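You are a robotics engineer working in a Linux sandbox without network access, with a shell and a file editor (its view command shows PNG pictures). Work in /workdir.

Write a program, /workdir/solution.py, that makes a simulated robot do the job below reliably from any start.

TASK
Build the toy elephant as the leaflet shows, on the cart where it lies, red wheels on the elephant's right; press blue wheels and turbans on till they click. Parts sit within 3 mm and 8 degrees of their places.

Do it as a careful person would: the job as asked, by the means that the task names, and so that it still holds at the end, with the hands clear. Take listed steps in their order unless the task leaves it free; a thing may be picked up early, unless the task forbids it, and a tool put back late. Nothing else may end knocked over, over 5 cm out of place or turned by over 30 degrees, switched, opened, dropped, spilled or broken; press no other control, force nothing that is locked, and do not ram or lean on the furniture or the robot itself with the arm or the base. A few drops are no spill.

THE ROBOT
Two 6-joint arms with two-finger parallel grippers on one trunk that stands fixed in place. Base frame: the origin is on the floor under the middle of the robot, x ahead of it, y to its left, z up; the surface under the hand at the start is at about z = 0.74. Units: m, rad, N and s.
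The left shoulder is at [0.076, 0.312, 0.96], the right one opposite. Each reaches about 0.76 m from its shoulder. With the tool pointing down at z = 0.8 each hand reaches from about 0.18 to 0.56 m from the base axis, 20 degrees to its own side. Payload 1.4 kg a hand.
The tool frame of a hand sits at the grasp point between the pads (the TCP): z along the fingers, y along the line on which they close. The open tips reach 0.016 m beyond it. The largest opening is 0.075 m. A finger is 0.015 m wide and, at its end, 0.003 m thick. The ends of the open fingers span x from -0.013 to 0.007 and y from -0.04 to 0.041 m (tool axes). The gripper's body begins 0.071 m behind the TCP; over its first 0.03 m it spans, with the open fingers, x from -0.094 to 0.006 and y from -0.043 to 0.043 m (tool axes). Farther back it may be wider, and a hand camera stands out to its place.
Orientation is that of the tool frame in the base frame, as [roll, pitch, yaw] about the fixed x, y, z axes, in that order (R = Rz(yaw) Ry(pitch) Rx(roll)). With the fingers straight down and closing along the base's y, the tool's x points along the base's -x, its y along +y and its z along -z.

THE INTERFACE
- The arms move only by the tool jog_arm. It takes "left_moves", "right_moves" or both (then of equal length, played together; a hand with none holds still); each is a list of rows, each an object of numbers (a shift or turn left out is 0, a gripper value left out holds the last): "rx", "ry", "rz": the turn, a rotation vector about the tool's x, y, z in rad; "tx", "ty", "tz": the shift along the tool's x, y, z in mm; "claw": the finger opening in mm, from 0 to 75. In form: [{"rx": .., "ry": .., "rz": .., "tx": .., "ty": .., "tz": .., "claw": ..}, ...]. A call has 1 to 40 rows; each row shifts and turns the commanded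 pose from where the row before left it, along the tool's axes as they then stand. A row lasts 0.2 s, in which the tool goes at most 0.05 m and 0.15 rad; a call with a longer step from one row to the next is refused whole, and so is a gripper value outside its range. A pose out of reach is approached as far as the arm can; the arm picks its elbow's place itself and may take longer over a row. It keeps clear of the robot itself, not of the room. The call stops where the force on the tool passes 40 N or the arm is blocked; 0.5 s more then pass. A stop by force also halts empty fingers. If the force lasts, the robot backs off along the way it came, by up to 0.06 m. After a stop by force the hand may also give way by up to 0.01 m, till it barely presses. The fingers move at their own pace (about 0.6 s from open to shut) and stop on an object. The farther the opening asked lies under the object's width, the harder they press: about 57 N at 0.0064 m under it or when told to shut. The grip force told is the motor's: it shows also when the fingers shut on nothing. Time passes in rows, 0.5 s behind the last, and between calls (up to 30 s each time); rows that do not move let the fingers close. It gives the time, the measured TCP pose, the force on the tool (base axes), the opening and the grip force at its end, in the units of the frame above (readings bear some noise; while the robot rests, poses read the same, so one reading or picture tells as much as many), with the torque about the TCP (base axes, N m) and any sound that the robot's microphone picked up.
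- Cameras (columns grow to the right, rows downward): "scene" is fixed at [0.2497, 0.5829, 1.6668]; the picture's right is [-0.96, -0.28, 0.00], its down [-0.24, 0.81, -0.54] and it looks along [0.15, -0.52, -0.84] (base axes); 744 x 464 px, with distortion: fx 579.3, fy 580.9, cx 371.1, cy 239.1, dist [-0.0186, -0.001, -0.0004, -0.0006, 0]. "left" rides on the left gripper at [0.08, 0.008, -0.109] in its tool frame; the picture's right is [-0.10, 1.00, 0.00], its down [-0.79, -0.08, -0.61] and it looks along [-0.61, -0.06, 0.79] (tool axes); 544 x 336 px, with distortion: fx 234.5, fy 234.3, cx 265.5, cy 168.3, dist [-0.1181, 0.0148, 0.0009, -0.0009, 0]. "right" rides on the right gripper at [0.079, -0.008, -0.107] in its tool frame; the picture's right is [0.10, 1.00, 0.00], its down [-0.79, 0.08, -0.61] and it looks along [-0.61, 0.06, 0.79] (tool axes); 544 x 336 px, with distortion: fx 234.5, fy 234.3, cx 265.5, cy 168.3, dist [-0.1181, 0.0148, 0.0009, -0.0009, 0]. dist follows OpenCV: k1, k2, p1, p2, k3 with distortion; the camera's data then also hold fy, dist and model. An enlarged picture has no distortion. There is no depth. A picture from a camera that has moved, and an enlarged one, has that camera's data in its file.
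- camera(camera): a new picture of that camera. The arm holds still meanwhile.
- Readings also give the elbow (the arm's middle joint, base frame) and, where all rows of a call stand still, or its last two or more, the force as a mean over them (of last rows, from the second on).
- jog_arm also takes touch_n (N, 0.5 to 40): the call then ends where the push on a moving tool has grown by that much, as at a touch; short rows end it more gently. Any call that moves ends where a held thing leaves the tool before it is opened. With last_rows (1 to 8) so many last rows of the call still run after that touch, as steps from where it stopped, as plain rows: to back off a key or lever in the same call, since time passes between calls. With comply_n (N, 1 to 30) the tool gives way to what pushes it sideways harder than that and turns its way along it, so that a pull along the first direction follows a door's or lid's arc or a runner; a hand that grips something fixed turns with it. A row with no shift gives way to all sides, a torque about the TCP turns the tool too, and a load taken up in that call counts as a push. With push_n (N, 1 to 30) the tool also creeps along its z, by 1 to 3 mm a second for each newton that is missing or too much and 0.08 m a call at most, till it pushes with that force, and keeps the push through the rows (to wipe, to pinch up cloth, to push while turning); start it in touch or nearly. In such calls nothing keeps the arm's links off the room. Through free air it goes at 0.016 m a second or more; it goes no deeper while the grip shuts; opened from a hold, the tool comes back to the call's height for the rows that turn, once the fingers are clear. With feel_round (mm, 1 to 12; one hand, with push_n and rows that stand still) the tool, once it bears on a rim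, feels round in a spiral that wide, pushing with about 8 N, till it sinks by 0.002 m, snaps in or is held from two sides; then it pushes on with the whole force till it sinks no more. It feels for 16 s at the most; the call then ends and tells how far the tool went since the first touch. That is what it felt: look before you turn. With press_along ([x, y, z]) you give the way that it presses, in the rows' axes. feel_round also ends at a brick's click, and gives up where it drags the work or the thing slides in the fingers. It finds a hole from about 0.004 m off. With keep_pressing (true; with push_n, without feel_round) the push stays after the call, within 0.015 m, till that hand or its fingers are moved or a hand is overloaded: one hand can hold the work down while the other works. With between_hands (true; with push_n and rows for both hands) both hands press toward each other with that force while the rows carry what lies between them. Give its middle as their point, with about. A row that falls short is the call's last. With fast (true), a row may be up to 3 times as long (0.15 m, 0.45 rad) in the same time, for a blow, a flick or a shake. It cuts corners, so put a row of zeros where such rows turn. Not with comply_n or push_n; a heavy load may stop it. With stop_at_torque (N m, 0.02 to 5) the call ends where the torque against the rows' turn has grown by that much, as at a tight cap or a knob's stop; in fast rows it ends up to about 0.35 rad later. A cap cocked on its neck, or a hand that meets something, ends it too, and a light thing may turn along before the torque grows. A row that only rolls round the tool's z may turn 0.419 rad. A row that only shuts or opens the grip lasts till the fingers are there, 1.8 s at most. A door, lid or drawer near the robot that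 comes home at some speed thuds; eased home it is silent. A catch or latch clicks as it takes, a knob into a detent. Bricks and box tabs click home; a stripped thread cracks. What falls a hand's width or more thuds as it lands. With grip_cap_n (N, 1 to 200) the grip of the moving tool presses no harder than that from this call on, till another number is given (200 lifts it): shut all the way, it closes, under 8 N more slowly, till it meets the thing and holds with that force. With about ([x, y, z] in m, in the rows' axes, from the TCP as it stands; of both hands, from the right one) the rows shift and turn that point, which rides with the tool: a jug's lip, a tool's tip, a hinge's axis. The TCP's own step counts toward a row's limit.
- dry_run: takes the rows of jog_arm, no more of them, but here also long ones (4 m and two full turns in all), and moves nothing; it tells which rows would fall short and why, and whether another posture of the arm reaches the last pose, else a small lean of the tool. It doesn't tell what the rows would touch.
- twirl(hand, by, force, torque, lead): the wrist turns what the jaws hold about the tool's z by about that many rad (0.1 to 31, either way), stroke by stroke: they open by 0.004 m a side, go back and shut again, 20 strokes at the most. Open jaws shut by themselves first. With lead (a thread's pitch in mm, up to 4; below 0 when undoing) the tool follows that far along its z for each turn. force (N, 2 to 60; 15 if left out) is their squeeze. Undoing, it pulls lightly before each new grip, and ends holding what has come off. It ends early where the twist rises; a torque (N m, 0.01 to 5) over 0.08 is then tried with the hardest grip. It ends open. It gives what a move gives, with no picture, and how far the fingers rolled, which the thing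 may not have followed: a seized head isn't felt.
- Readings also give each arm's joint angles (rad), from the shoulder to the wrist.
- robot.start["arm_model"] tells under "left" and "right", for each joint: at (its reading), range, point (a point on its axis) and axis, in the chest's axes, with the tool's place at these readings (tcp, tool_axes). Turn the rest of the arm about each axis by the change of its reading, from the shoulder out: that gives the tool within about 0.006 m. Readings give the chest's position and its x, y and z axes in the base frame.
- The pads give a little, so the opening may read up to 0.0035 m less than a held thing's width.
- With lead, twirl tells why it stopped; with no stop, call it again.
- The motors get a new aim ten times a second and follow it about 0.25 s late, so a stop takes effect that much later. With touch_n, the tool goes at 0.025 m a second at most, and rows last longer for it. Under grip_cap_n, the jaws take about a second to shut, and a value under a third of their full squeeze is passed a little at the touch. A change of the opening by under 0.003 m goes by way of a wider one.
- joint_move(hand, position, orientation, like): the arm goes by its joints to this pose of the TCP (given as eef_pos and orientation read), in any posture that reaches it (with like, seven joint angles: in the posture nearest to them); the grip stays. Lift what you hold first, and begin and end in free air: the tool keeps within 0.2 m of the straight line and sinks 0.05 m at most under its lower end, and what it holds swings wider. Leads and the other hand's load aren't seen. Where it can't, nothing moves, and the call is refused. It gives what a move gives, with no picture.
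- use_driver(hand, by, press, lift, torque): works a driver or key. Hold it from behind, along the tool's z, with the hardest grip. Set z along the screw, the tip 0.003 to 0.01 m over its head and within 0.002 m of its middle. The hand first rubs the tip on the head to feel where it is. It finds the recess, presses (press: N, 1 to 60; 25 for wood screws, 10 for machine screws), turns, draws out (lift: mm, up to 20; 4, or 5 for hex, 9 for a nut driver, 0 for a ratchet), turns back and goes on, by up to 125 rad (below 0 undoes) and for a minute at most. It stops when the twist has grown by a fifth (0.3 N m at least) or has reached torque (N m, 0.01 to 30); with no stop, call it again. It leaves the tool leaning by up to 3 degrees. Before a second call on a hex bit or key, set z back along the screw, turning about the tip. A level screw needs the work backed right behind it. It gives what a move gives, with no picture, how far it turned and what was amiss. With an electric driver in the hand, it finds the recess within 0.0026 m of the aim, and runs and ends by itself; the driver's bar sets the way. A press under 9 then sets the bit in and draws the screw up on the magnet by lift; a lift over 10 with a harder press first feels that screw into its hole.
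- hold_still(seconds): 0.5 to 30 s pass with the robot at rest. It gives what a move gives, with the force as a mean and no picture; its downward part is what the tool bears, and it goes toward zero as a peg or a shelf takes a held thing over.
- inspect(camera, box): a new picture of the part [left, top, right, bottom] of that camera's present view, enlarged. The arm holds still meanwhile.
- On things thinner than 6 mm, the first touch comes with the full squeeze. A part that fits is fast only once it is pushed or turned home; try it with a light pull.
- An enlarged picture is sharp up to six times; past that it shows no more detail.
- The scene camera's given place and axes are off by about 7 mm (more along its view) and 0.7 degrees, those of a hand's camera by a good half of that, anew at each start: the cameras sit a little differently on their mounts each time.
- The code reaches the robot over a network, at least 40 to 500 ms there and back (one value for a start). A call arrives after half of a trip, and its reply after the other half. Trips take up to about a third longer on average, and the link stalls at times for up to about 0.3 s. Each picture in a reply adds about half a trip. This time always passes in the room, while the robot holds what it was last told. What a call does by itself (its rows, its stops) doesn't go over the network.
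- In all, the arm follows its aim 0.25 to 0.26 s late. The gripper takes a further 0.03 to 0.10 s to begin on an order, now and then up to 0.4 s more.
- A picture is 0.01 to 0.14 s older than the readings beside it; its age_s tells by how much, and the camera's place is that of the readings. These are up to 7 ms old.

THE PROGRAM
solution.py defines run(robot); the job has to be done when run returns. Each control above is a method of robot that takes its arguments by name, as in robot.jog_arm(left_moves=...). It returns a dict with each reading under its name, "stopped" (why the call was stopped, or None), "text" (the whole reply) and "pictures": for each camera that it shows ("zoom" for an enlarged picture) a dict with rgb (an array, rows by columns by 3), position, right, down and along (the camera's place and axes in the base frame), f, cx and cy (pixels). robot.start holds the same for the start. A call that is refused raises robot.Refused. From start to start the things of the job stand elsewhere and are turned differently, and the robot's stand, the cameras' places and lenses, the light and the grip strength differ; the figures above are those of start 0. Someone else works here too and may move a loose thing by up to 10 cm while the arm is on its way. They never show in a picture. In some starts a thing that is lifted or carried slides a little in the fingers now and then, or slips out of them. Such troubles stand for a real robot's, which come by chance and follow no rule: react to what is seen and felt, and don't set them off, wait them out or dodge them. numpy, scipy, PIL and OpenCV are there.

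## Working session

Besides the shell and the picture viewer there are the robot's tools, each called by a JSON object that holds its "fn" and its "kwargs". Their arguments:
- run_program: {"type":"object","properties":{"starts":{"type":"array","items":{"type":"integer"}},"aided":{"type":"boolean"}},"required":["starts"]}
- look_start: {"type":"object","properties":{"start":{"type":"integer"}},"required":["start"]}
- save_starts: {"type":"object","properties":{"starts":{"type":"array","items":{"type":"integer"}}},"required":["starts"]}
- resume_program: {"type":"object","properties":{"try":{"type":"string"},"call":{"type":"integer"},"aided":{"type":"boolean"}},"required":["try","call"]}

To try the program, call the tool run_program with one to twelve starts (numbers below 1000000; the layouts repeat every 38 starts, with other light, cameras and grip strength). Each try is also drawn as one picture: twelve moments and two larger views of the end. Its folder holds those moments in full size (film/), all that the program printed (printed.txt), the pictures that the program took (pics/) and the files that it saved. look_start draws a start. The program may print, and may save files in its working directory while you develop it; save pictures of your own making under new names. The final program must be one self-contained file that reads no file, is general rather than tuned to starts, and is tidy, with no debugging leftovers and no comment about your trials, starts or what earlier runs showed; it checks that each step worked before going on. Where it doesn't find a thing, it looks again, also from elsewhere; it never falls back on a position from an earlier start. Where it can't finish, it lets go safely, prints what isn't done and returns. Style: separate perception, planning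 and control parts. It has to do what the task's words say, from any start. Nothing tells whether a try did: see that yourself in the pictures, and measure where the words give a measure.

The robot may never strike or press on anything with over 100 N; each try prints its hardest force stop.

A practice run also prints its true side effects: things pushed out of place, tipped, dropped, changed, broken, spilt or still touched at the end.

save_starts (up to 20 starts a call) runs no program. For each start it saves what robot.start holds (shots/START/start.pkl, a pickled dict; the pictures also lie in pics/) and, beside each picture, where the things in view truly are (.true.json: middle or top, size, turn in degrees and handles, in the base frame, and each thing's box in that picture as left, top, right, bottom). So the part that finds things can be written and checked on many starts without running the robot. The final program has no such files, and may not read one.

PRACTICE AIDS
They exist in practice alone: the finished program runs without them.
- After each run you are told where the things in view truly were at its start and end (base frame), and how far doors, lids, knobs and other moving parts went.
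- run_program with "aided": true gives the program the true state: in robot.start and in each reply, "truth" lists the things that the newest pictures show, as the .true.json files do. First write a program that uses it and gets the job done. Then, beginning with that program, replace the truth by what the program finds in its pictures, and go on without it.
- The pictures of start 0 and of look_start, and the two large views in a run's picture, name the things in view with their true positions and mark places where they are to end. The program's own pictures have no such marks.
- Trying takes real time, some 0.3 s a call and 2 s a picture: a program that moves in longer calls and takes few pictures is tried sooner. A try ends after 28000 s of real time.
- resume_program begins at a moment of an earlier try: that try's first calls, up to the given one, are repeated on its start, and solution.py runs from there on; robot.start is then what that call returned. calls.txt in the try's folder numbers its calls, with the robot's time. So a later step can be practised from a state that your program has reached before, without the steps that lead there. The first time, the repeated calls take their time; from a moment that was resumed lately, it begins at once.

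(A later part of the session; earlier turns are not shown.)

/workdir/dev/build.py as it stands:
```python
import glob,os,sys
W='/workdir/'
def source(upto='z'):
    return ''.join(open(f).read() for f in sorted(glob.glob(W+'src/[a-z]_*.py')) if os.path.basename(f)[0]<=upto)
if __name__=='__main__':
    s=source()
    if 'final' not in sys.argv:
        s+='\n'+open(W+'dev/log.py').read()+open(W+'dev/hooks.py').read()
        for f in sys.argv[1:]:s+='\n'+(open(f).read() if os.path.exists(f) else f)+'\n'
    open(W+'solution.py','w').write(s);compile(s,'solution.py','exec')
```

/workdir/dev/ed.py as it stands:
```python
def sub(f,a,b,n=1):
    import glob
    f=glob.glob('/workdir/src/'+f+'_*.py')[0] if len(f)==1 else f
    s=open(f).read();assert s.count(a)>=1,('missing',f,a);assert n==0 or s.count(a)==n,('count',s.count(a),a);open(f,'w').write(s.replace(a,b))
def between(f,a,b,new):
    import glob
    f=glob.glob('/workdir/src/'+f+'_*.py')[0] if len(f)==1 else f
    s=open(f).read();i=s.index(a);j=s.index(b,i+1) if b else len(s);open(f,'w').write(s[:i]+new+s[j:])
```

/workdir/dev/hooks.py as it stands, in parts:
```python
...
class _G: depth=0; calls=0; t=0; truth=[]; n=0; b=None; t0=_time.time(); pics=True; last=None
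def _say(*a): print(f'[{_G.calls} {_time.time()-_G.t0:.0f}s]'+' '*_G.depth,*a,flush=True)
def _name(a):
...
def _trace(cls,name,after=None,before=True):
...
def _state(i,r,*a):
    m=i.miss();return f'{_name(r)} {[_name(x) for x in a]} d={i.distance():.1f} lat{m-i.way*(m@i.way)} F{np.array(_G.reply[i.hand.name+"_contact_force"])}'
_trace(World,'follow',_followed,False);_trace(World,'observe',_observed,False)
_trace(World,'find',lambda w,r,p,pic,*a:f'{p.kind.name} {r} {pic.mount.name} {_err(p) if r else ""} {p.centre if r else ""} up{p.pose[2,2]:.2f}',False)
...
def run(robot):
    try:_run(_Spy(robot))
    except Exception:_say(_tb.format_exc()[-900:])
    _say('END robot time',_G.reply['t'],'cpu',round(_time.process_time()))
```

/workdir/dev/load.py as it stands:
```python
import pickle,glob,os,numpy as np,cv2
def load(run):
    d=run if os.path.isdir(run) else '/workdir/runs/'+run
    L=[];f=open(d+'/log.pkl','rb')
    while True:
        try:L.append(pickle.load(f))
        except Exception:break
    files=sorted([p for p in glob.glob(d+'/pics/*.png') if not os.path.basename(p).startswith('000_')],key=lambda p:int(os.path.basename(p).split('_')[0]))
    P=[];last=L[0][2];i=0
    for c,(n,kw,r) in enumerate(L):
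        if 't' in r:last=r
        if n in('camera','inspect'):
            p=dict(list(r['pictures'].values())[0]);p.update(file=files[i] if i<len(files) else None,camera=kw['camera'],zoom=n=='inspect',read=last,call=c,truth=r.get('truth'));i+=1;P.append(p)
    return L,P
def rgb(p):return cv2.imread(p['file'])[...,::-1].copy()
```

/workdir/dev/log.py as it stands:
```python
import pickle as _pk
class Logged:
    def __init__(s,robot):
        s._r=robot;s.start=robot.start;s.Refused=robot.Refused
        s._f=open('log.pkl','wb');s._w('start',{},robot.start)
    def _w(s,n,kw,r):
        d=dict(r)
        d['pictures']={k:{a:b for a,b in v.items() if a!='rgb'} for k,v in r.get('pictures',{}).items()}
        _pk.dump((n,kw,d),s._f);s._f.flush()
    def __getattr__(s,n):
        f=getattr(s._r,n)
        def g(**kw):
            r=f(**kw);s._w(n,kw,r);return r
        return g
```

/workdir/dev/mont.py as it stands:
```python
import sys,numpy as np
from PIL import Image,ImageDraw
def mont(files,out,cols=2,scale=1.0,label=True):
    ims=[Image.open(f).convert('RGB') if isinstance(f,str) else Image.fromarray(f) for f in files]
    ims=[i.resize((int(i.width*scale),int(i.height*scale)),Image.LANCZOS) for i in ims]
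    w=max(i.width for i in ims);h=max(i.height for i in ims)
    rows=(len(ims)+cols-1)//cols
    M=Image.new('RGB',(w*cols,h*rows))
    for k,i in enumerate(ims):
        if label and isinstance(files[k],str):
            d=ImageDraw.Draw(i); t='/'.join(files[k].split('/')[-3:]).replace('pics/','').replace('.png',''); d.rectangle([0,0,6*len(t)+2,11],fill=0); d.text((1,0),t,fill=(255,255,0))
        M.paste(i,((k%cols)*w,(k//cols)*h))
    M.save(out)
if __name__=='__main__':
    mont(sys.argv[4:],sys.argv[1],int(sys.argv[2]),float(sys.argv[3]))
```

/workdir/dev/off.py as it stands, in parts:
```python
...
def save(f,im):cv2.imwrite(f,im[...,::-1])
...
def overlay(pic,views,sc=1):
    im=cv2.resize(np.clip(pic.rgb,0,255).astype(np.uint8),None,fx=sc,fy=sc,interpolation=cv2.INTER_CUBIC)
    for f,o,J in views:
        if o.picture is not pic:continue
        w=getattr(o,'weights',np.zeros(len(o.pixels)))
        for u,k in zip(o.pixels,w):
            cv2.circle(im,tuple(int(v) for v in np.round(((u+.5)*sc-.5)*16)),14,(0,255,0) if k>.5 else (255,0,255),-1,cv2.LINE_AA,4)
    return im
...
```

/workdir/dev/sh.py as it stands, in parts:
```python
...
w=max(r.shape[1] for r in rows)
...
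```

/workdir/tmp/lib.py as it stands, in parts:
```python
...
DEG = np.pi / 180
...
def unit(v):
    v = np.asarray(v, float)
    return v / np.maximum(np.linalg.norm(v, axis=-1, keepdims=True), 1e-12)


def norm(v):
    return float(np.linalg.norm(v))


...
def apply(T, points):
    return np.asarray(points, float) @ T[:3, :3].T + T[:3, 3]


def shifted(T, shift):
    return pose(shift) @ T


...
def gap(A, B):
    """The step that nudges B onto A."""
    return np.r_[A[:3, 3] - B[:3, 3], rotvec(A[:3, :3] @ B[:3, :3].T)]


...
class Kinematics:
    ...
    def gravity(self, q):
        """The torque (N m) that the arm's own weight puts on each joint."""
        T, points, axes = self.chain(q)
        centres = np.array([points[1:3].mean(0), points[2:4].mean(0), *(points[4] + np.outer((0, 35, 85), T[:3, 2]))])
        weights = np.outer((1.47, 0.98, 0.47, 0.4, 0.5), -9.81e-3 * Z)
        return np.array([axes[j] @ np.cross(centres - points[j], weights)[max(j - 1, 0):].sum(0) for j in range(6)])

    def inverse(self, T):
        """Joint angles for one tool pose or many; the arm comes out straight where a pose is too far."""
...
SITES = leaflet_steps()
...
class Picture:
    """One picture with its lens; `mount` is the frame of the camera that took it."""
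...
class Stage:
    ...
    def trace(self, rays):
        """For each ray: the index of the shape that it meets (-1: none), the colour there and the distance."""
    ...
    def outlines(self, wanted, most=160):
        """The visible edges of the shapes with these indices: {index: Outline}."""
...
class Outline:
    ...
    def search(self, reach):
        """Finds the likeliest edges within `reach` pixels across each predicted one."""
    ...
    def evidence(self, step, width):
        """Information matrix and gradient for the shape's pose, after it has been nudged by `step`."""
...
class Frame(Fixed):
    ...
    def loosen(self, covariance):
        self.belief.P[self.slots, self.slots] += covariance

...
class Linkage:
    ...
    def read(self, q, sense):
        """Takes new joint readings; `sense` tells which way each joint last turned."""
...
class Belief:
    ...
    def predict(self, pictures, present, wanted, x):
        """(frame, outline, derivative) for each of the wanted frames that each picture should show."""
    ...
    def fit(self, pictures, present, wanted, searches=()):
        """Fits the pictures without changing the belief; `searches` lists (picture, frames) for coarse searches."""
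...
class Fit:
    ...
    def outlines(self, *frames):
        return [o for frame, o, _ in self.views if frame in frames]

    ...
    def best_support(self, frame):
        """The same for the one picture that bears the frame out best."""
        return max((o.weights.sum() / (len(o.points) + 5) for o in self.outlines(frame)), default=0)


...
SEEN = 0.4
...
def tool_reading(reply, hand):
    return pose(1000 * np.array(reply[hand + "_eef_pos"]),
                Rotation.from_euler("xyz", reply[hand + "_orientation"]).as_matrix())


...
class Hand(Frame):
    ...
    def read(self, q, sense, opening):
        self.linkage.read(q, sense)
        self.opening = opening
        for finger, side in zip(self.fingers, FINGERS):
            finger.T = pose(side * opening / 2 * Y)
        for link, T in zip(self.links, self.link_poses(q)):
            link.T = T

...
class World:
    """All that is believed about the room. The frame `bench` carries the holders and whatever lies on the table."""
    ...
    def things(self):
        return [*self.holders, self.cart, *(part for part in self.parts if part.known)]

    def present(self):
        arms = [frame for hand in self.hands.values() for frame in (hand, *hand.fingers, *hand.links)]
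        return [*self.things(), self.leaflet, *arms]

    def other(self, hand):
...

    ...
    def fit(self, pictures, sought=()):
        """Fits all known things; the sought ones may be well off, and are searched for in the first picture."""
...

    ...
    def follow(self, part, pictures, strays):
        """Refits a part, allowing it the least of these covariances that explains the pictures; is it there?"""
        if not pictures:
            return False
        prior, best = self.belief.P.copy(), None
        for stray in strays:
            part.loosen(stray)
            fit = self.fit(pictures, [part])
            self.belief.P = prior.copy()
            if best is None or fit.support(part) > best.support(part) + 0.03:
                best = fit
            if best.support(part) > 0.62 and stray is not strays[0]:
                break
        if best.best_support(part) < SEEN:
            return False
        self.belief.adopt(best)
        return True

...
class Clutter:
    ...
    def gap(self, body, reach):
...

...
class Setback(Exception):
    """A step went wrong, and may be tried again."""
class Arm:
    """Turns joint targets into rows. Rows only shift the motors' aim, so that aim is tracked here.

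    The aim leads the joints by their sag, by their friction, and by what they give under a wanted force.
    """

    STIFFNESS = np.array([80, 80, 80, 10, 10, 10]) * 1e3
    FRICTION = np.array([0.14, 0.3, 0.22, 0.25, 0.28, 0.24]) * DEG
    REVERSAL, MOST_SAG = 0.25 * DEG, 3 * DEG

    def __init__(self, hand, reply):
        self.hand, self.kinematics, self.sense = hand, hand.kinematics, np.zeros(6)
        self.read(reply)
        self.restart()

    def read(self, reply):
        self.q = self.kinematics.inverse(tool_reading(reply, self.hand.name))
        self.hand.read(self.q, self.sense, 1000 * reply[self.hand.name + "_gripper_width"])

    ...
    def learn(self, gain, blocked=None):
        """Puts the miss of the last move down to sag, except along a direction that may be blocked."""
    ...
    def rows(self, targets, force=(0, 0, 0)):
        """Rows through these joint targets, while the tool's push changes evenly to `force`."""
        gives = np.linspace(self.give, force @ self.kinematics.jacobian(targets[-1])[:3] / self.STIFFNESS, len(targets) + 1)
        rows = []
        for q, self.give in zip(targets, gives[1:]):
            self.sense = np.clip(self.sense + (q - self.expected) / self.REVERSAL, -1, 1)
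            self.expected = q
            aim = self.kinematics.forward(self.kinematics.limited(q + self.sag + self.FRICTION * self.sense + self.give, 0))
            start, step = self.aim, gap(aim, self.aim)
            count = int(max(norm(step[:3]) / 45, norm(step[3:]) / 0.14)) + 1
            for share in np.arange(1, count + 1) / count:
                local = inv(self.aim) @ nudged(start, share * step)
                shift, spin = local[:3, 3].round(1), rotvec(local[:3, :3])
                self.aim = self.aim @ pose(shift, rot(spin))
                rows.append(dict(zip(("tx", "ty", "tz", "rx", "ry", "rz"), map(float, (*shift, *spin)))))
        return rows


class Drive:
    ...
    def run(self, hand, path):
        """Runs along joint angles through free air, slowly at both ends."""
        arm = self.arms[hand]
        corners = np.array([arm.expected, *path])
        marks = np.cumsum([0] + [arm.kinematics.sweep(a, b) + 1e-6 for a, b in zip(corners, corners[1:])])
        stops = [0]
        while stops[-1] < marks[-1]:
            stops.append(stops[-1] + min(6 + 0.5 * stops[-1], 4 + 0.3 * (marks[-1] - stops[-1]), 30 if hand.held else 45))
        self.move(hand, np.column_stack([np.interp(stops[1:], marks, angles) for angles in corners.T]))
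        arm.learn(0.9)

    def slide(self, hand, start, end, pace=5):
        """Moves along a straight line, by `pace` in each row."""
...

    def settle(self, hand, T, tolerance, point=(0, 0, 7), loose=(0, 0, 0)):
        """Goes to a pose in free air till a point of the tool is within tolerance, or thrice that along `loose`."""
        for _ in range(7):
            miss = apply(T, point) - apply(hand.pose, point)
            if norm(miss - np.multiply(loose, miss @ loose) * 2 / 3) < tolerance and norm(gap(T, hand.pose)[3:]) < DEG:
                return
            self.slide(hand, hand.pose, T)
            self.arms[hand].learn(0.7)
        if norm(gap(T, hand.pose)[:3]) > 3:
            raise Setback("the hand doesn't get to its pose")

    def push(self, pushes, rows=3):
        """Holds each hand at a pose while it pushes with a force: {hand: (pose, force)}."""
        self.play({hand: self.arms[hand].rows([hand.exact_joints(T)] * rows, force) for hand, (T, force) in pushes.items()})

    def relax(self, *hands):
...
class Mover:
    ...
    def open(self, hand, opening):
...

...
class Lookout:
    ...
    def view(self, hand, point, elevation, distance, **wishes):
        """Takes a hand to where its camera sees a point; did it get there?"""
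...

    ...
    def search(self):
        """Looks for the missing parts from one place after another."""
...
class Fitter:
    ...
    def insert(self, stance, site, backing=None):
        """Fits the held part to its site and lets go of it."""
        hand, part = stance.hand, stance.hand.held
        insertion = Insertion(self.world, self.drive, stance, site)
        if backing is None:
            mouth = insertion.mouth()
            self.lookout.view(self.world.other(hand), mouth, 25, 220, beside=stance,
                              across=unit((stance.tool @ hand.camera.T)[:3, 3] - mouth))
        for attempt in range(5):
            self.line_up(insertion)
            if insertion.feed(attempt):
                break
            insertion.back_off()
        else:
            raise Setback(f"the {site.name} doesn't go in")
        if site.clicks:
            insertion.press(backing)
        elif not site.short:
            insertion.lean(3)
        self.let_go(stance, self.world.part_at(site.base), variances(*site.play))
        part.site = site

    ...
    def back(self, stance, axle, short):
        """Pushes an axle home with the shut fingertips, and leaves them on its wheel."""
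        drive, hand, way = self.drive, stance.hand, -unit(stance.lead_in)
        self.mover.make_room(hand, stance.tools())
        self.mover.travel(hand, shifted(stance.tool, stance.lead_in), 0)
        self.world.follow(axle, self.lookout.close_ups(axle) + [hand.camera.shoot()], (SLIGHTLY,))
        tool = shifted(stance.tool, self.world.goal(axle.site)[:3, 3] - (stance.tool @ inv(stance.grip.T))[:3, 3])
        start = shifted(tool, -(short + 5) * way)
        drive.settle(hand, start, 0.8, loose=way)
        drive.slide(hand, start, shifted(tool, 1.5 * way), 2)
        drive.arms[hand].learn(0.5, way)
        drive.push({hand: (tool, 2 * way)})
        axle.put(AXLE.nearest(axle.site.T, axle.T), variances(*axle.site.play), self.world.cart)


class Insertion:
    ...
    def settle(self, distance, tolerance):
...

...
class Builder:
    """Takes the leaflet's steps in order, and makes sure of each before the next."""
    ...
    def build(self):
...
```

```bash
cd /workdir && df -h . | tail -1; du -sh runs
cat > tmp/e.py <<'E'
from ed import *
sub('h','''    FRICTION = np.array([0.14, 0.3, 0.22, 0.25, 0.28, 0.24]) * DEG
''','''    FRICTION, LOAD_FRICTION = np.array([0.15, 0.11, 0.15, 0.22, 0.26, 0.24]) * DEG, 0.027 * DEG
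''')
sub('h','''        self.q = self.kinematics.inverse(tool_reading(reply, self.hand.name))
''','''        self.q = self.latest = self.kinematics.inverse(tool_reading(reply, self.hand.name))
        self.urge = np.zeros(6)
''')
sub('h','''        rows = []
        for q, self.give''','''        friction = self.FRICTION + self.LOAD_FRICTION * np.abs(self.kinematics.gravity(targets[-1]))
        rows = []
        for q, self.give''')
sub('h','''            self.sense = np.clip(self.sense + (q - self.expected) / self.REVERSAL, -1, 1)
            self.expected = q
''','''            self.sense, self.urge = np.clip([self.sense, self.urge] + (q - self.latest) / self.REVERSAL, -1, 1)
            self.expected = self.latest = q
''')
sub('h','self.FRICTION * self.sense + self.give','friction * self.urge + self.give')
sub('h','arm.learn(0.9)','arm.learn(0.5)')
between('h','    def settle(','    def push(','''    def settle(self, hand, T, tolerance, point=(0, 0, 7), loose=(0, 0, 0)):
        """Goes to a pose in free air till a point of the tool is within tolerance, or thrice that along `loose`.

        Every move scatters a little, so the tolerance grows from one try to the next.
        """
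        for leeway in np.arange(1, 3, 0.2):
            miss = apply(T, point) - apply(hand.pose, point)
            if norm(miss - np.multiply(loose, miss @ loose) * 2 / 3) < leeway * tolerance and norm(gap(T, hand.pose)[3:]) < DEG:
                return
            self.slide(hand, hand.pose, T)
            self.arms[hand].learn(0.3)
        if norm(gap(T, hand.pose)[:3]) > 4:
            raise Setback("the hand doesn't get to its pose")

''')
sub('j','learn(0.7)','learn(0.3)',0)
sub('j','learn(0.5, way)','learn(0.3, way)')
sub('j','''        if backing is None:
            mouth = insertion.mouth()
            self.lookout.view(self.world.other(hand), mouth, 25, 220''','''        if insertion.way[2] < -0.9:
            mouth = insertion.mouth()
            self.lookout.view(self.world.other(hand), mouth, 33, 220''')
sub('f','''        if best.best_support(part) < SEEN:''','''        if best.best_support(part) < 0.2:''')
s=open('dev/hooks.py').read()
s=s.replace("def _say(*a): print(f'[{_G.calls} {_time.time()-_G.t0:.0f}s]'+' '*_G.depth,*a,flush=True)","""_G.out=open('trace.txt','w')
def _say(*a): print(f'[{_G.calls}]'+' '*_G.depth,*a,flush=True,file=_G.out)
_print=print
def print(*a,**k):
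    if not k:_say('##',*a)
    else:_print(*a,**k)""")
s=s.replace("_trace(World,'follow',_followed,False)","""_follow=World.follow
def _follow2(w,p,pics,strays):
    if pics:_dump(f's{_G.calls:04d}',dict(world=get_state(w),part=w.belief.members.index(p),calls=[q.call for q in pics],strays=strays,truth=_G.truth))
    return _follow(w,p,pics,strays)
World.follow=_follow2
_pinit=Picture.__init__
def _pinit2(s,*a):_pinit(s,*a);s.call=_G.calls
Picture.__init__=_pinit2
def _dump(n,d):
    import gzip,os
    os.makedirs('snap',exist_ok=True);_pk.dump(d,gzip.open(f'snap/{n}.gz','wb',1))
_advance=Builder.advance
def _advance2(b,site):
    _dump(f'a{_G.calls:04d}',dict(world=get_state(b.world),arms={h.name:{k:v for k,v in vars(a).items() if isinstance(v,np.ndarray)} for h,a in b.drive.arms.items()}))
    _say('ADVANCE',site.name,f't={_G.reply["t"]:.0f} real={_time.time()-_G.t0:.0f} cpu={_time.process_time():.0f}');return _advance(b,site)
Builder.advance=_advance2
_trace(World,'follow',_followed,False)""")
open('dev/hooks.py','w').write(s)
open('dev/state.py','w').write('''
def get_state(w):
    M=w.belief.members;S=[]
    for m in M:
        d={k:v for k,v in vars(m).items() if k in('T','errors','q','load','slack','known','opening')}
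        for k in('parent','held'):
            if hasattr(m,k):d[k]=None if getattr(m,k) is None else M.index(getattr(m,k))
        if hasattr(m,'site'):d['site']=m.site and m.site.name
        if isinstance(m,Hand):d['fixed']=[f.T for f in m.fingers+m.links]
        S.append(d)
    import copy
    return copy.deepcopy((w.belief.P,S))
def set_state(w,state):
    import copy
    w.belief.P,S=copy.deepcopy(state);M=w.belief.members
    for m,d in zip(M,S):
        for k,v in d.items():
            if k in('parent','held'):v=None if v is None else M[v]
            if k=='site':v=next((s for s in SITES if s.name==v),None)
            if k=='fixed':
                for f,T in zip(m.fingers+m.links,v):f.T=T
            else:setattr(m,k,v)
        m.memo=None
''')
sub('dev/build.py',"open(W+'dev/hooks.py').read()","open(W+'dev/state.py').read()+open(W+'dev/hooks.py').read()")
E
PYTHONPATH=dev python tmp/e.py && python dev/build.py
```

```text
/dev/vda        252G  2.5G   79G   4% /
584M	runs
```

{"fn": "run_program", "kwargs": {"starts": [1,3], "aided": true}}

```text
start 1: the program ran to its end; ended at 238 s after 196 calls; force stops 0; side effects: toy axle is still touched; toy wheel is still touched; picture: runs/018_start1/film.png
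truly, at the start (base frame, m): red wheel with axle middle [0.368, 0.33, 0.768], turned -69.0 degrees; red wheel with axle middle [0.448, 0.33, 0.768], turned -69.0 degrees; wooden elephant middle [0.589, 0.4, 0.791], turned -37.0 degrees; elephant ears middle [0.583, -0.057, 0.77], turned -90.0 degrees; red saddle middle [0.318, 0.423, 0.76], turned 153.0 degrees; yellow seat middle [0.293, 0.333, 0.751], turned 140.0 degrees; toy parasol middle [0.616, -0.18, 0.776], turned 106.0 degrees; blue rider middle [0.364, 0.012, 0.764], turned -29.0 degrees; green guard middle [0.282, -0.195, 0.762], turned -131.0 degrees; blue rider middle [0.678, 0.088, 0.764], turned -47.0 degrees; green guard middle [0.505, -0.142, 0.762], turned -95.0 degrees; blue wheel middle [0.368, -0.02, 0.768], turned 180.0 degrees; blue wheel middle [0.448, -0.02, 0.768], turned 180.0 degrees; orange turban middle [0.472, -0.092, 0.748], turned 94.0 degrees; orange turban middle [0.459, -0.175, 0.748], turned -64.0 degrees; gilt spire middle [0.323, -0.43, 0.76], turned -90.0 degrees
truly, at the end (base frame, m): red wheel with axle middle [0.563, 0.128, 0.767], turned 0.0 degrees; red wheel with axle middle [0.403, 0.13, 0.768], turned -102.0 degrees; wooden elephant middle [0.589, 0.4, 0.791], turned -37.0 degrees; elephant ears middle [0.583, -0.057, 0.77], turned -90.0 degrees; red saddle middle [0.318, 0.423, 0.76], turned 153.0 degrees; yellow seat middle [0.293, 0.333, 0.751], turned 140.0 degrees; toy parasol middle [0.616, -0.18, 0.776], turned 106.0 degrees; blue rider middle [0.364, 0.012, 0.764], turned -29.0 degrees; green guard middle [0.282, -0.195, 0.762], turned -131.0 degrees; blue rider middle [0.678, 0.088, 0.764], turned -47.0 degrees; green guard middle [0.505, -0.142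, 0.762], turned -95.0 degrees; blue wheel middle [0.368, -0.02, 0.768], turned 180.0 degrees; blue wheel middle [0.403, 0.092, 0.768], turned -147.0 degrees; orange turban middle [0.472, -0.092, 0.748], turned 94.0 degrees; orange turban middle [0.459, -0.175, 0.748], turned -64.0 degrees; pine toy cart middle [0.483, 0.129, 0.776], turned 180.0 degrees

start 3: the program ran to its end; ended at 410 s after 240 calls; force stops 0; side effects: toy axle is still touched; toy wheel is still touched; toy cart is still touched; picture: runs/018_start3/film.png
truly, at the start (base frame, m): red wheel with axle middle [0.318, 0.28, 0.768], turned -69.0 degrees; red wheel with axle middle [0.398, 0.28, 0.768], turned -69.0 degrees; wooden elephant middle [0.579, 0.307, 0.791], turned 36.0 degrees; elephant ears middle [0.533, -0.107, 0.77], turned -90.0 degrees; red saddle middle [0.321, 0.153, 0.76], turned 172.0 degrees; yellow seat middle [0.238, 0.128, 0.751], turned -126.0 degrees; toy parasol middle [0.263, -0.341, 0.776], turned 24.0 degrees; blue rider middle [0.339, -0.239, 0.764], turned -98.0 degrees; green guard middle [0.598, -0.015, 0.762], turned -172.0 degrees; blue rider middle [0.261, -0.059, 0.764], turned 69.0 degrees; green guard middle [0.446, -0.234, 0.762], turned 52.0 degrees; blue wheel middle [0.318, -0.07, 0.768], turned 180.0 degrees; blue wheel middle [0.398, -0.07, 0.768], turned 180.0 degrees; orange turban middle [0.275, -0.206, 0.748], turned 147.0 degrees; orange turban middle [0.471, -0.282, 0.748], turned -34.0 degrees; pine toy cart middle [0.433, 0.08, 0.776], turned 180.0 degrees
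truly, at the end (base frame, m): red wheel with axle middle [0.512, 0.078, 0.767], turned -6.0 degrees; red wheel with axle middle [0.353, 0.079, 0.768], turned -90.0 degrees; wooden elephant middle [0.579, 0.307, 0.791], turned 36.0 degrees; elephant ears middle [0.533, -0.107, 0.77], turned -90.0 degrees; red saddle middle [0.263, -0.141, 0.76], turned 179.0 degrees; yellow seat middle [0.238, 0.128, 0.751], turned -126.0 degrees; toy parasol middle [0.263, -0.341, 0.776], turned 24.0 degrees; blue rider middle [0.339, -0.239, 0.764], turned -98.0 degrees; green guard middle [0.598, -0.015, 0.762], turned -172.0 degrees; blue rider middle [0.261, -0.059, 0.764], turned 69.0 degrees; green guard middle [0.446, -0.234, 0.762], turned 52.0 degrees; blue wheel middle [0.318, -0.07, 0.768], turned 180.0 degrees; blue wheel middle [0.353, 0.041, 0.768], turned -153.0 degrees; orange turban middle [0.471, -0.282, 0.748], turned -34.0 degrees; pine toy cart middle [0.433, 0.08, 0.777], turned -180.0 degrees; red roof tier middle [0.348, -0.355, 0.748], turned -94.0 degrees
```

```bash
cd /workdir; tail -32 runs/018_start1/trace.txt | cut -c1-220; echo; tail -26 runs/018_start3/trace.txt | cut -c1-220 | head -18
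```

```text
[191]   !! heard: snap
[191]   lean -> None ['.', '<left c0.5 z[-0.0, -0.54, -0.84] x[-1.  0.  0.] at[399.8 181.7 780.9] o0>'] d=-0.9 lat[-0.9  0.   0.8] F[ 0.1 -6.1  0.3]
[192]   lean -> None ['.', '<left c0.5 z[-0.0, -0.54, -0.84] x[-1.  0.  0.] at[399.8 181.7 780.9] o0>'] d=-1.9 lat[-1.   0.   1.5] F[ 1.1 -8.5  0.4]
[193]   lean -> None ['.', '<left c0.5 z[-0.0, -0.54, -0.84] x[-1.  0.  0.] at[399.8 181.7 780.9] o0>'] d=-2.9 lat[-1.4  0.   1.8] F[ -1.4 -12.8   1.5]
[194]   lean -> None ['.', '<left c0.5 z[-0.0, -0.54, -0.84] x[-1.  0.  0.] at[399.8 181.7 780.9] o0>'] d=-4.4 lat[-1.4  0.   2.2] F[ -0.7 -16.3   1.8]
[195]   lean -> None ['.', '<left c0.5 z[-0.0, -0.54, -0.84] x[-1.  0.  0.] at[399.8 181.7 780.9] o0>'] d=-5.1 lat[-1.4  0.   2.6] F[ -1.7 -18.6   4.6]
[196]   !! right hand out of reach, approached as far as the arm can: row 2 (row 2: the arm would meet the other arm; short by 0.004 m and 0.017 rad)
[196] ## front blue wheel: the arm fell short
[196] 
  File "solution.py", line 2423, in g
    try:r=f(self,*a,**k)
          ~^^^^^^^^^^^^^
  File "solution.py", line 2196, in insert
    insertion.press(backing)
    ~~~~~~~~~~~~~~~^^^^^^^^^
  File "solution.py", line 2295, in press
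    self.lean(force, backing)
    ~~~~~~~~~^^^^^^^^^^^^^^^^
  File "solution.py", line 2423, in g
    try:r=f(self,*a,**k)
          ~^^^^^^^^^^^^^
  File "solution.py", line 2288, in lean
    self.drive.push(pushes)
    ~~~~~~~~~~~~~~~^^^^^^^^
  File "solution.py", line 1965, in push
    self.play({hand: self.arms[hand].rows([hand.exact_joints(T)] * rows, force) for hand, (T, force) in pushes.items()})
    ~~~~~~~~~^^^^^^^^^^^^^^^^^^^^^^^^^^^^^^^^^^^^^^^^^^^^^^^^^^^^^^^^^^^^^^^^^^^^^^^^^^^^^^^^^^^^^^^^^^^^^^^^^^^^^^^^^^^
  File "solution.py", line 1927, in play
    raise Setback(reply["stopped"] or "the arm fell short")
<run_path>.Setback: the arm fell short

[196] END robot time 237.5 cpu 31

[240]   !! right hand out of reach, approached as far as the arm can: row 2 (row 2: the arm would meet the other arm; short by 0.007 m and 0.017 rad)
[240] ## front blue wheel: the arm fell short
[240] 
  File "solution.py", line 2423, in g
    try:r=f(self,*a,**k)
          ~^^^^^^^^^^^^^
  File "solution.py", line 2196, in insert
    insertion.press(backing)
    ~~~~~~~~~~~~~~~^^^^^^^^^
  File "solution.py", line 2295, in press
    self.lean(force, backing)
    ~~~~~~~~~^^^^^^^^^^^^^^^^
  File "solution.py", line 2423, in g
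    try:r=f(self,*a,**k)
          ~^^^^^^^^^^^^^
  File "solution.py", line 2288, in lean
    self.drive.push(pushes)
    ~~~~~~~~~~~~~~~^^^^^^^^
```

```bash
cd /workdir && cat > dev/tr.sh <<'E'
#!/bin/bash
# tr.sh RUN from to [width]
awk -v a=$2 -v b=$3 '/^\[/{n=substr($1,2)+0; if(n>=a&&n<=b)print}' /workdir/runs/$1/trace.txt | sed -E "s/ +/ /g; s/\[ /[/g" | cut -c1-${4:-200}
E
chmod +x dev/tr.sh; sed -i "s/{\[_name(x) for x in a\]} d=/{a[0]:.1f} d=/; s/_tb.format_exc()\[-900:\]/'EXC',_tb.format_exc()[-500:]/" dev/hooks.py; dev/tr.sh 018_start1 100 190; dev/tr.sh 018_start3 226 239 | sed 's/<.*>//'
```

```text
[101] follow -> axle True l0.76x133 / l0.83x160 err[-3.6 -0. 1.2] sd[0.33, 0.17, 0.64] inhand[3.4 0.4 20.8][0.007, -1.0, 0.016] w12.3
[101] bring <axle 0.4 to rear axle>
[103] follow -> axle True l0.66x125 / l0.67x123 err[-2.1 0.6 1. ] sd[0.34, 0.2, 0.39] inhand[3.2 0.2 21.9][0.001, -1.0, 0.007] w12.3
[103] insert <left c0.4 z[0.17, -0.02, -0.98] x[-1. -0. -0.2] at[560.1 180.5 788.8] o18> rear axle None
[104] settle -> None ['83.5', '1.5'] d=83.9 lat[0.6 0. 0.4] F[-0.6 0.6 -1. ]
[106] settle -> None ['78.5', '0.8'] d=79.0 lat[0.1 -0. -0.6] F[3.5 0.1 -0.3]
[107] follow -> axle True l0.65x124 / l0.67x128 err[-2.3 0.1 0.1] sd[0.34, 0.2, 0.4] inhand[3. 0.1 22.2][0.001, -1.0, 0.006] w12.3
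[109] settle -> None ['78.5', '0.8'] d=79.0 lat[0.2 0. -0.2] F[7.5 -1.2 -0.4]
[110] follow -> axle True l0.67x120 / l0.67x131 err[-2.2 -0.2 0.4] sd[0.33, 0.2, 0.4] inhand[2.7 0.1 22.6][-0.001, -1.0, 0.006] w12.3
[112] settle -> None ['78.5', '0.8'] d=78.1 lat[0.2 0. 0.4] F[0.8 -0.6 -0.2]
[113] follow -> axle True l0.68x111 / l0.69x115 err[-1.4 -0.3 -0. ] sd[0.33, 0.2, 0.39] inhand[2.7 0.1 22.8][-0.001, -1.0, 0.006] w12.3
[117] settle -> None ['77.0', '0.5'] d=76.5 lat[0.6 0. -0.3] F[5.9 -1. -0.6]
[124] feed -> True ['0'] d=12.4 lat[0.3 0. 0.2] F[-0.4 0.7 0. ]
[127] back <left c0.6 z[0.23, -0.53, -0.82] x[-1. -0. -0.3] at[556.7 185.1 779.8] o0> axle 12
[132] follow -> axle True l0.76x160 s0.60x99 l0.77x160 err[-2.3 -0.7 -0. ] sd[0.15, 0.12, 0.18]
[139] follow -> axle True l0.79x160 s0.21x160 / l0.80x160 s0.21x143 err[-3.1 0.7 0.9] sd[0.3, 0.3, 0.25]
[139] ## confirm rear axle True [-0.4 -0.7 0. ] [0.4 -0. -0.5]
[139] ADVANCE front blue wheel t=177 real=234 cpu=20
[141] follow -> saddle True s0.38x132 / s0.39x132 err[-3.6 -0.9 -0. ] sd[0.23, 0.21, 0.13]
[143] follow -> rider True s0.76x96 l0.58x37 / s0.75x96 l0.58x37 err[-1.7 0.2 -0.3] sd[0.18, 0.16, 0.11]
[144] follow -> rider True s0.63x88 / s0.62x89 err[-1.8 -1.1 0. ] sd[0.18, 0.17, 0.12]
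[145] follow -> guard True s0.73x92 / s0.73x92 err[-1.4 -1.6 0.5] sd[0.18, 0.2, 0.17]
[147] follow -> guard True l0.60x104 s0.76x96 / l0.62x104 s0.70x96 err[-1.5 -0.3 0.3] sd[0.14, 0.17, 0.09]
[147] next_carry front blue wheel <left c0.5 z[-0.0, -0.54, -0.84] x[-1. 0. 0.] at[400.2 184. 780.4] o0>
[147] next_carry -> <wheel 2.0 to front blue wheel>
[147] take wheel <right c0.5 z[-0.0, 0.64, -0.77] x[0. -0.8 -0.6] at[446.4 -30.2 773.3] o65>
[153] follow -> wheel True r0.60x160 l0.71x106 s0.42x160 r0.63x160 / r0.61x160 l0.68x104 s0.42x160 r0.62x160 err[-1.3 -0.3 -0.2] sd[0.09, 0.11, 0.07]
[160] follow -> wheel True r0.39x160 l0.72x100 s0.38x160 / r0.37x160 l0.71x105 s0.36x160 err[-1.3 -0.3 -0.2] sd[0.1, 0.13, 0.06]
[167] follow -> wheel True r0.35x160 s0.45x160 / r0.35x160 s0.43x160 err[-0.9 -0.7 0.5] sd[0.13, 0.13, 0.16] inhand[-3.8 0. 9.8][0.764, 0.003, -0.646] w46.2
[167] bring <wheel 2.0 to front blue wheel>
[170] follow -> wheel True r0.30x160 s0.13x71 / r0.28x160 s0.15x66 err[-1.9 -0.3 0.4] sd[0.18, 0.38, 0.2] inhand[-3.8 0. 9.8][0.761, 0.003, -0.649] w46.2
[170] back <left c0.5 z[-0.0, -0.54, -0.84] x[-1. 0. 0.] at[400.2 184. 780.4] o0> axle 0
[174] follow -> axle True l0.80x160 s0.17x160 l0.81x160 err[-2.6 -0.8 1.1] sd[0.16, 0.2, 0.2]
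[179] insert <right c1.2 z[-0.01, 0.64, -0.77] x[0. -0.8 -0.6] at[400.5 81.6 773.5] o65> front blue wheel <left c0.5 z[-0.0, -0.54, -0.84] x[-1. 0. 0.] at[400.2 184. 780.4] o0>
[180] settle -> None ['22', '1.5'] d=21.1 lat[0.4 0. 0.6] F[-1.9 -1.5 0.4]
[183] settle -> None ['17', '0.8'] d=17.6 lat[0.7 -0. 0.1] F[-0.4 -1. 0.9]
[185] follow -> wheel True r0.31x160 s0.35x71 / r0.30x160 s0.37x63 err[-1.5 -1. -0.1] sd[0.15, 0.17, 0.16] inhand[-3.8 0. 9.9][0.763, -0.001, -0.647] w46.2
[186] settle -> None ['15.5', '0.5'] d=15.9 lat[-0. 0. 0.2] F[-5.4 -2.7 1.9]
[189] feed -> True ['0'] d=2.3 lat[0.3 -0. -1. ] F[-2.1 -3. 1.2]
[190] lean -> None ['.', '<left c0.5 z[-0.0, -0.54, -0.84] x[-1. 0. 0.] at[399.8 181.7 780.9] o0>'] d=1.3 lat[0.1 -0. -0.2] F[2.1 -2.1 -0.7]
[226] settle -> None ['17', '0.8'] d=16.7 lat[0.2 0. -0.2] F[0.9 0.9 -1.6]
[228] follow -> wheel True r0.42x160 s0.80x60 / r0.40x160 s0.82x53 err[9.9 1.5 0.3] sd[0.13, 0.2, 0.13] inhand[-2.8 -0. 9.6][0.766, -0.002, -0.643] w46.1
[229] settle -> None ['15.5', '0.5'] d=15.9 lat[-0.1 -0. -0.5] F[-3.4 -2.2 1.3]
[232] feed -> True ['0'] d=1.7 lat[-0.4 -0. -1.1] F[-1.4 -2.3 0.4]
[233] !! heard: snap
[233] lean -> None ['.', ''] d=-0.2 lat[-0.7 -0. -0.1] F[-0.2 -0.9 -1.6]
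[234] lean -> None ['.', ''] d=-1.0 lat[-1.2 -0. 0.5] F[-0.8 -6.6 -0.9]
[235] lean -> None ['.', ''] d=-2.0 lat[-1.5 -0. 0.6] F[-3.2 -11.4 0.9]
[236] lean -> None ['.', ''] d=-3.3 lat[-1.9 -0. 1.3] F[-3.1 -15. 0.8]
[237] lean -> None ['.', ''] d=-4.2 lat[-1.3 0. 1.6] F[-3.2 -16.4 2.3]
[238] lean -> None ['.', ''] d=-5.1 lat[-1.1 0. 2.3] F[-1.4 -20.3 1.6]
[239] lean -> None ['.', ''] d=-5.9 lat[-1.1 0. 3. ] F[-2.8 -24.1 1.1]
```

```bash
cd /workdir && cat dev/sh.py; cat > dev/snap.py <<'E'
from off import *
import gzip
exec(open('/workdir/dev/state.py').read())
class Replay:
    def __init__(s,run):
        s.dir='/workdir/runs/'+run;L,P=load(run);s.P={p['call']:p for p in P};s.L=L
        s.start=dict(L[0][2]);s.start['pictures']={k:dict(v,rgb=cv2.imread(f'{s.dir}/pics/000_{k}.png')[...,::-1]) for k,v in s.start['pictures'].items()}
        s.w=World(s);s.calls=sorted(int(f[-7:-3]) for f in glob.glob(s.dir+'/snap/s*'))
    def pic(s,c):
        p=s.P[c];return Picture(dict(p,rgb=rgb(p)),s.w.scene if p['camera']=='scene' else s.w.hands[p['camera']].camera)
    def at(s,c,kind='s'):
        d=pickle.load(gzip.open(f'{s.dir}/snap/{kind}{c:04d}.gz'));set_state(s.w,d['world']);s.d=d
        if kind=='s':return s.w.belief.members[d['part']],[s.pic(k) for k in d['calls']],d['strays']
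def sheet(w,pics,part=None,sc=1,raw=False):
    views=w.belief.predict(pics,w.present(),[part] if part else w.things(),np.zeros(len(w.belief.P)))
    for f,o,J in views:o.search(3);o.evidence(np.zeros(6),0)
    return [im for p in pics for im in ([overlay(p,[],sc)] if raw else [])+[overlay(p,views,sc)]]
def grid(ims,cols,h=336,w=544):
    ims=[cv2.resize(i,(w,h),interpolation=cv2.INTER_AREA) for i in ims]
    while len(ims)%cols:ims.append(0*ims[0])
    save('/workdir/tmp/v.png',np.vstack([np.hstack(ims[i:i+cols]) for i in range(0,len(ims),cols)]))
E
cd dev; cat > t17.py <<'E'
from snap import *
R=Replay('018_start1');ims=[]
for c,ks in((139,[1]),(141,[0]),(160,[0,2]),(170,[0,1])):
    part,pics,strays=R.at(c);R.w.follow(part,pics,strays);S=sheet(R.w,pics,part,1);ims+=[S[k] for k in ks];print([pics[k].gain for k in ks],[pics[k].size for k in ks])
grid(ims,3,320,510)
E
python t17.py
```

```text
import sys,glob,cv2,numpy as np
run=glob.glob('/workdir/runs/'+sys.argv[1])[0];rows=[];W=1850;tiles=[]
for a in sys.argv[2:]:
    for f in sorted(glob.glob(f'{run}/v{int(a):04d}_*.jpg')):
        im=cv2.imread(f);cv2.putText(im,f.split('/')[-1],(3,14),0,.5,(0,255,255),1);tiles.append(im[:,:W])
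row=[]
for t in tiles+[None]:
    if t is None or sum(x.shape[1] for x in row)+t.shape[1]>W:
        r=np.hstack(row);rows.append(r);row=[]
    row.append(t)
w=max(r.shape[1] for r in rows)
cv2.imwrite('/workdir/tmp/v.png',np.vstack([np.pad(r,((0,0),(0,w-r.shape[1]),(0,0))) for r in rows]))
[array([0.99, 0.99, 0.97])] [array([744, 462])]
[array([0.99, 1.  , 0.99])] [array([744, 462])]
[array([1.26, 1.23, 1.2 ]), array([0.98, 0.99, 0.97])] [array([544, 333]), array([744, 462])]
[array([1.14, 1.1 , 1.08]), array([0.95, 0.96, 0.95])] [array([544, 333]), array([744, 462])]
```

View /workdir/tmp/v.png

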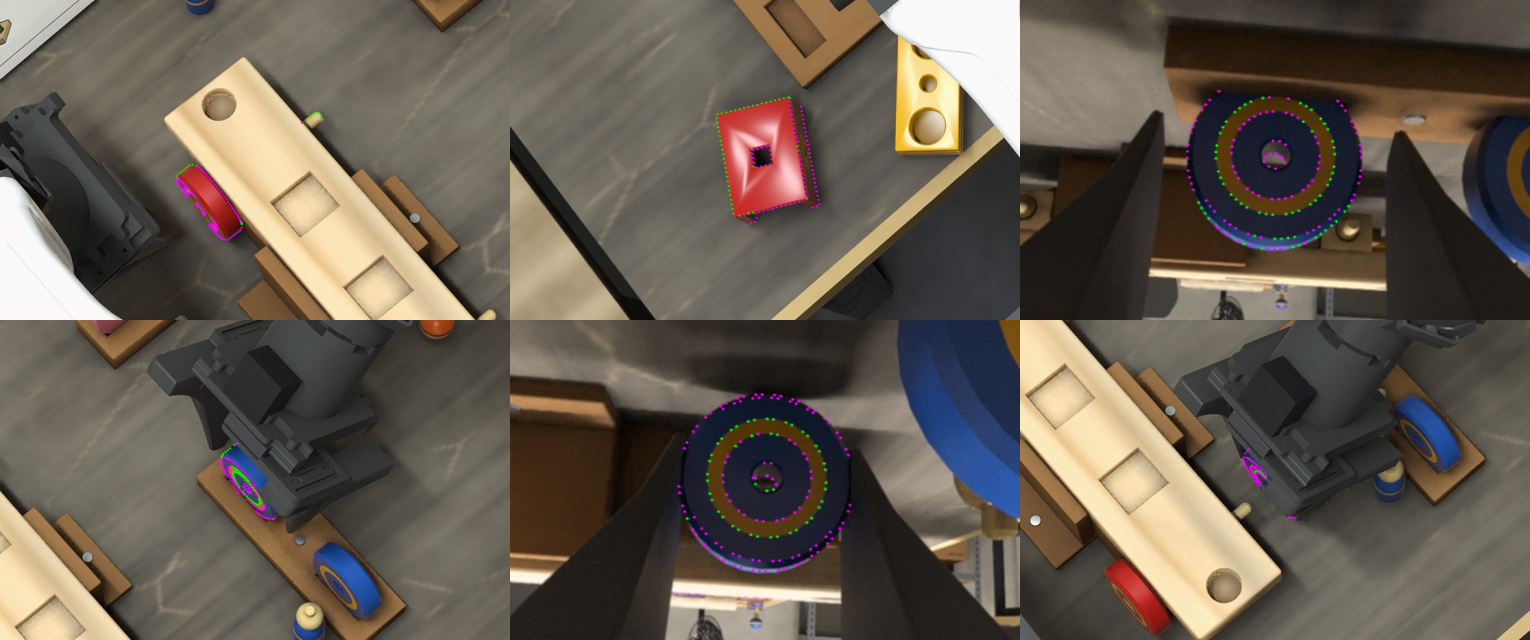

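```bash
cd /workdir && grep -l "\.find(" dev/t*.py; sed -n 30,60p dev/off.py; cat dev/t10.py; cat > dev/t18.py <<'E'
from snap import *
import collections
res=collections.defaultdict(list);rnd=np.random.default_rng(1)
for run in sys.argv[1:]:
    R=Replay(run);w=R.w
    for c in R.calls:
        part,pics,strays=R.at(c);part.loosen(strays[0]);f=w.fit(pics,[part]);pos=f.best_support(part)
        allv=[o.support for o in f.outlines(part) if len(o.points)>30]
        part,pics,strays=R.at(c);held=isinstance(part.parent,Hand)
        a=rnd.uniform(0,6.3);d=(part.kind.radius+25)*np.array([np.cos(a),np.sin(a),0]) if not held else 25*unit([np.cos(a),0,abs(np.sin(a))])
        part.T=shifted(part.T,d);part.loosen(strays[-1]);neg=w.fit(pics,[part]).best_support(part)
        res[part.kind.name,held].append((pos,neg,np.mean(allv or [pos])))
for k,v in res.items():
    v=np.array(v);print(k,len(v),'pos',np.sort(v[:,0])[:4],v[:,0].mean().round(2),'all',v[:,2].mean().round(2),'neg',np.sort(v[:,1])[::-1][:4])
E
cd dev; time python t18.py 018_start1 018_start3
```

```text
dev/t11.py
        s.n+=1;p=s.start['pictures'][camera];k=min(2.5,p['rgb'].shape[1]/(box[2]-box[0]))
        im=cv2.resize(np.asarray(p['rgb'])[box[1]:box[3],box[0]:box[2]],None,fx=k,fy=k,interpolation=cv2.INTER_CUBIC)
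        return {'pictures':{'zoom':dict(p,rgb=im,f=p['f']*k,fy=p['fy']*k,cx=(p['cx']-box[0])*k,cy=(p['cy']-box[1])*k)}}
def world_of(r):
    w=World(r)
    for n,h in w.hands.items():h.read(h.kinematics.inverse(tool_reading(r.start,n)),np.zeros(6),75)
    return w
def true_world(n,rng=None):
    rng=rng or np.random.default_rng(n);w=world_of(Still(n));tr=truths(n)
    e=[t for t in tr if 'ears' in t['name']][0]['centre'];C=np.array([e[0]*1e3-100,e[1]*1e3+187,740]);w.bench.T=pose(C)
    for p in w.parts:
        if p.known:continue
        t=[t for t in tr if t['name'].endswith(p.kind.name)][0];tr.remove(t);c=np.array(t['centre'])*1e3-C
        p.T=pose((*c[:2],0),rz(rng.uniform(0,7) if p.kind is PARASOL else t['yaw']*DEG))@p.kind.rests[0][0];p.known=True
    return w
def put_hand(h,T,o=None):h.read(h.exact_joints(T),np.zeros(6),h.opening if o is None else o)
def lean(T):return np.arccos(-T[2,2])/DEG*(1 if T[2,0]<0 else -1)
class FakePic(Picture):
    def __init__(s,f,W=480,H=360):
        super().__init__(dict(rgb=np.zeros((H,W,3)),f=f,cx=W/2,cy=H/2),None)
def render(w,bodies,at,az,el,dist=700,f=800):
    out=rz(az*DEG)@ry(-el*DEG)@X;R=tool_axes(-out,np.cross(Z,out));eye=pose(at+dist*out,R);p=FakePic(f)
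    st=Stage(p,eye,[(t.shape,t.pose) for t in w.things()]+[b for body in bodies for b in body])
    u,v=np.meshgrid(np.arange(480),np.arange(360));rays=p.rays(np.c_[u.ravel(),v.ravel()].astype(float))@R.T
    c=np.vstack([st.cast(rays[i:i+20000])[1] for i in range(0,len(rays),20000)])
    return (255*(c/255)**.7).reshape(360,480,3).astype(np.uint8)
from t4 import *
def prep2(f,h):
    D=pickle.load(open(f,'rb'));L,_=load(f.split('ba_')[1][:-4]);k=Kinematics(h);cmd=readpose(L[0][2],h);qc=k.inverse(cmd)[0];d=np.zeros(6);dd={}
    for n,kw,r in L[1:]:
        if n!='jog_arm':continue
        for row in kw.get(h+'_moves',[]):
            cmd=cmd@pose([round(row.get(a,0),1) for a in('tx','ty','tz')],rot([row.get(a,0) for a in('rx','ry','rz')]));q=k.inverse(cmd)[0];d=np.clip(d+(q-qc)/EPS,-1,1);qc=q
        if np.abs(k.inverse(readpose(r,h))[0]-qc).max()>.05:break
        dd[r['t']]=d
    R=[]
    for s in D['st']:
        if s['h']!=h or s['read']['t'] not in dd:continue
        T=readpose(s['read'],h);q=k.inverse(T)[0]
        R.append(dict(T=T,q=q,g=gravity(k,q),d=dd[s['read']['t']],true=s['T']@D['M'][h],W=np.diag([2.5]*3+[1/.002]*3)))
    return R[1:],k
EPS=.008
D={(f[10:-4],h):prep2(f,h) for f in sorted(glob.glob('../tmp/ba_00[68]*.pkl')) for h in HANDS}
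SG['mount']=[.7,.7,1,.004,.004,.004]
b=['off','mount','flex','bt','dir']
for kinds in [b,b+['br'],b+['gs'],b+['scale'],b+['len'],b+['br','gs'],b+['br','gs','scale','len']]:
    E=[];Ps=[]
    for (s,h),(R,k) in D.items():
        if len(R)<20:continue
        p,e,x2=fitm(R,k,h,kinds);E.append(e);Ps.append(p)
    print(kinds,1.48*np.median(np.abs(np.vstack(E)),0)*[1,1,1,57.3,57.3,57.3],np.sqrt((np.vstack(E)**2).mean(0))*[1,1,1,57.3,57.3,57.3],len(E))
    if len(kinds)>6:
        for n in kinds:
            v=np.array([p[n] for p in Ps])/(1 if n in('bt','len','mount') else DEG);print('    ',n,v.mean(0),v.std(0))
('saddle', False) 6 pos [0.36 0.36 0.38 0.4 ] 0.42 all 0.41 neg [0.09 0.03 0.03 0.01]
('seat', False) 1 pos [0.54] 0.54 all 0.56 neg [0.12]
('rider', False) 7 pos [0.55 0.6  0.71 0.72] 0.69 all 0.7 neg [0.09 0.06 0.05 0.02]
('guard', False) 6 pos [0.65 0.7  0.7  0.72] 0.7 all 0.71 neg [0.07 0.05 0.03 0.  ]
('axle', False) 18 pos [0.61 0.75 0.75 0.76] 0.78 all 0.71 neg [0.85 0.83 0.18 0.14]
('axle', True) 15 pos [0.62 0.64 0.64 0.65] 0.73 all 0.73 neg [0.8  0.8  0.79 0.66]
('wheel', False) 4 pos [0.6  0.67 0.69 0.75] 0.68 all 0.59 neg [0.76 0.68 0.09 0.05]
('wheel', True) 6 pos [0.29 0.33 0.38 0.44] 0.49 all 0.42 neg [0.74 0.73 0.37 0.35]
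('turban', False) 1 pos [0.85] 0.85 all 0.44 neg [0.85]
('saddle', True) 2 pos [0.43 0.68] 0.56 all 0.48 neg [0.65 0.45]
real	0m34.253s
user	0m33.303s
sys	0m0.354s
```

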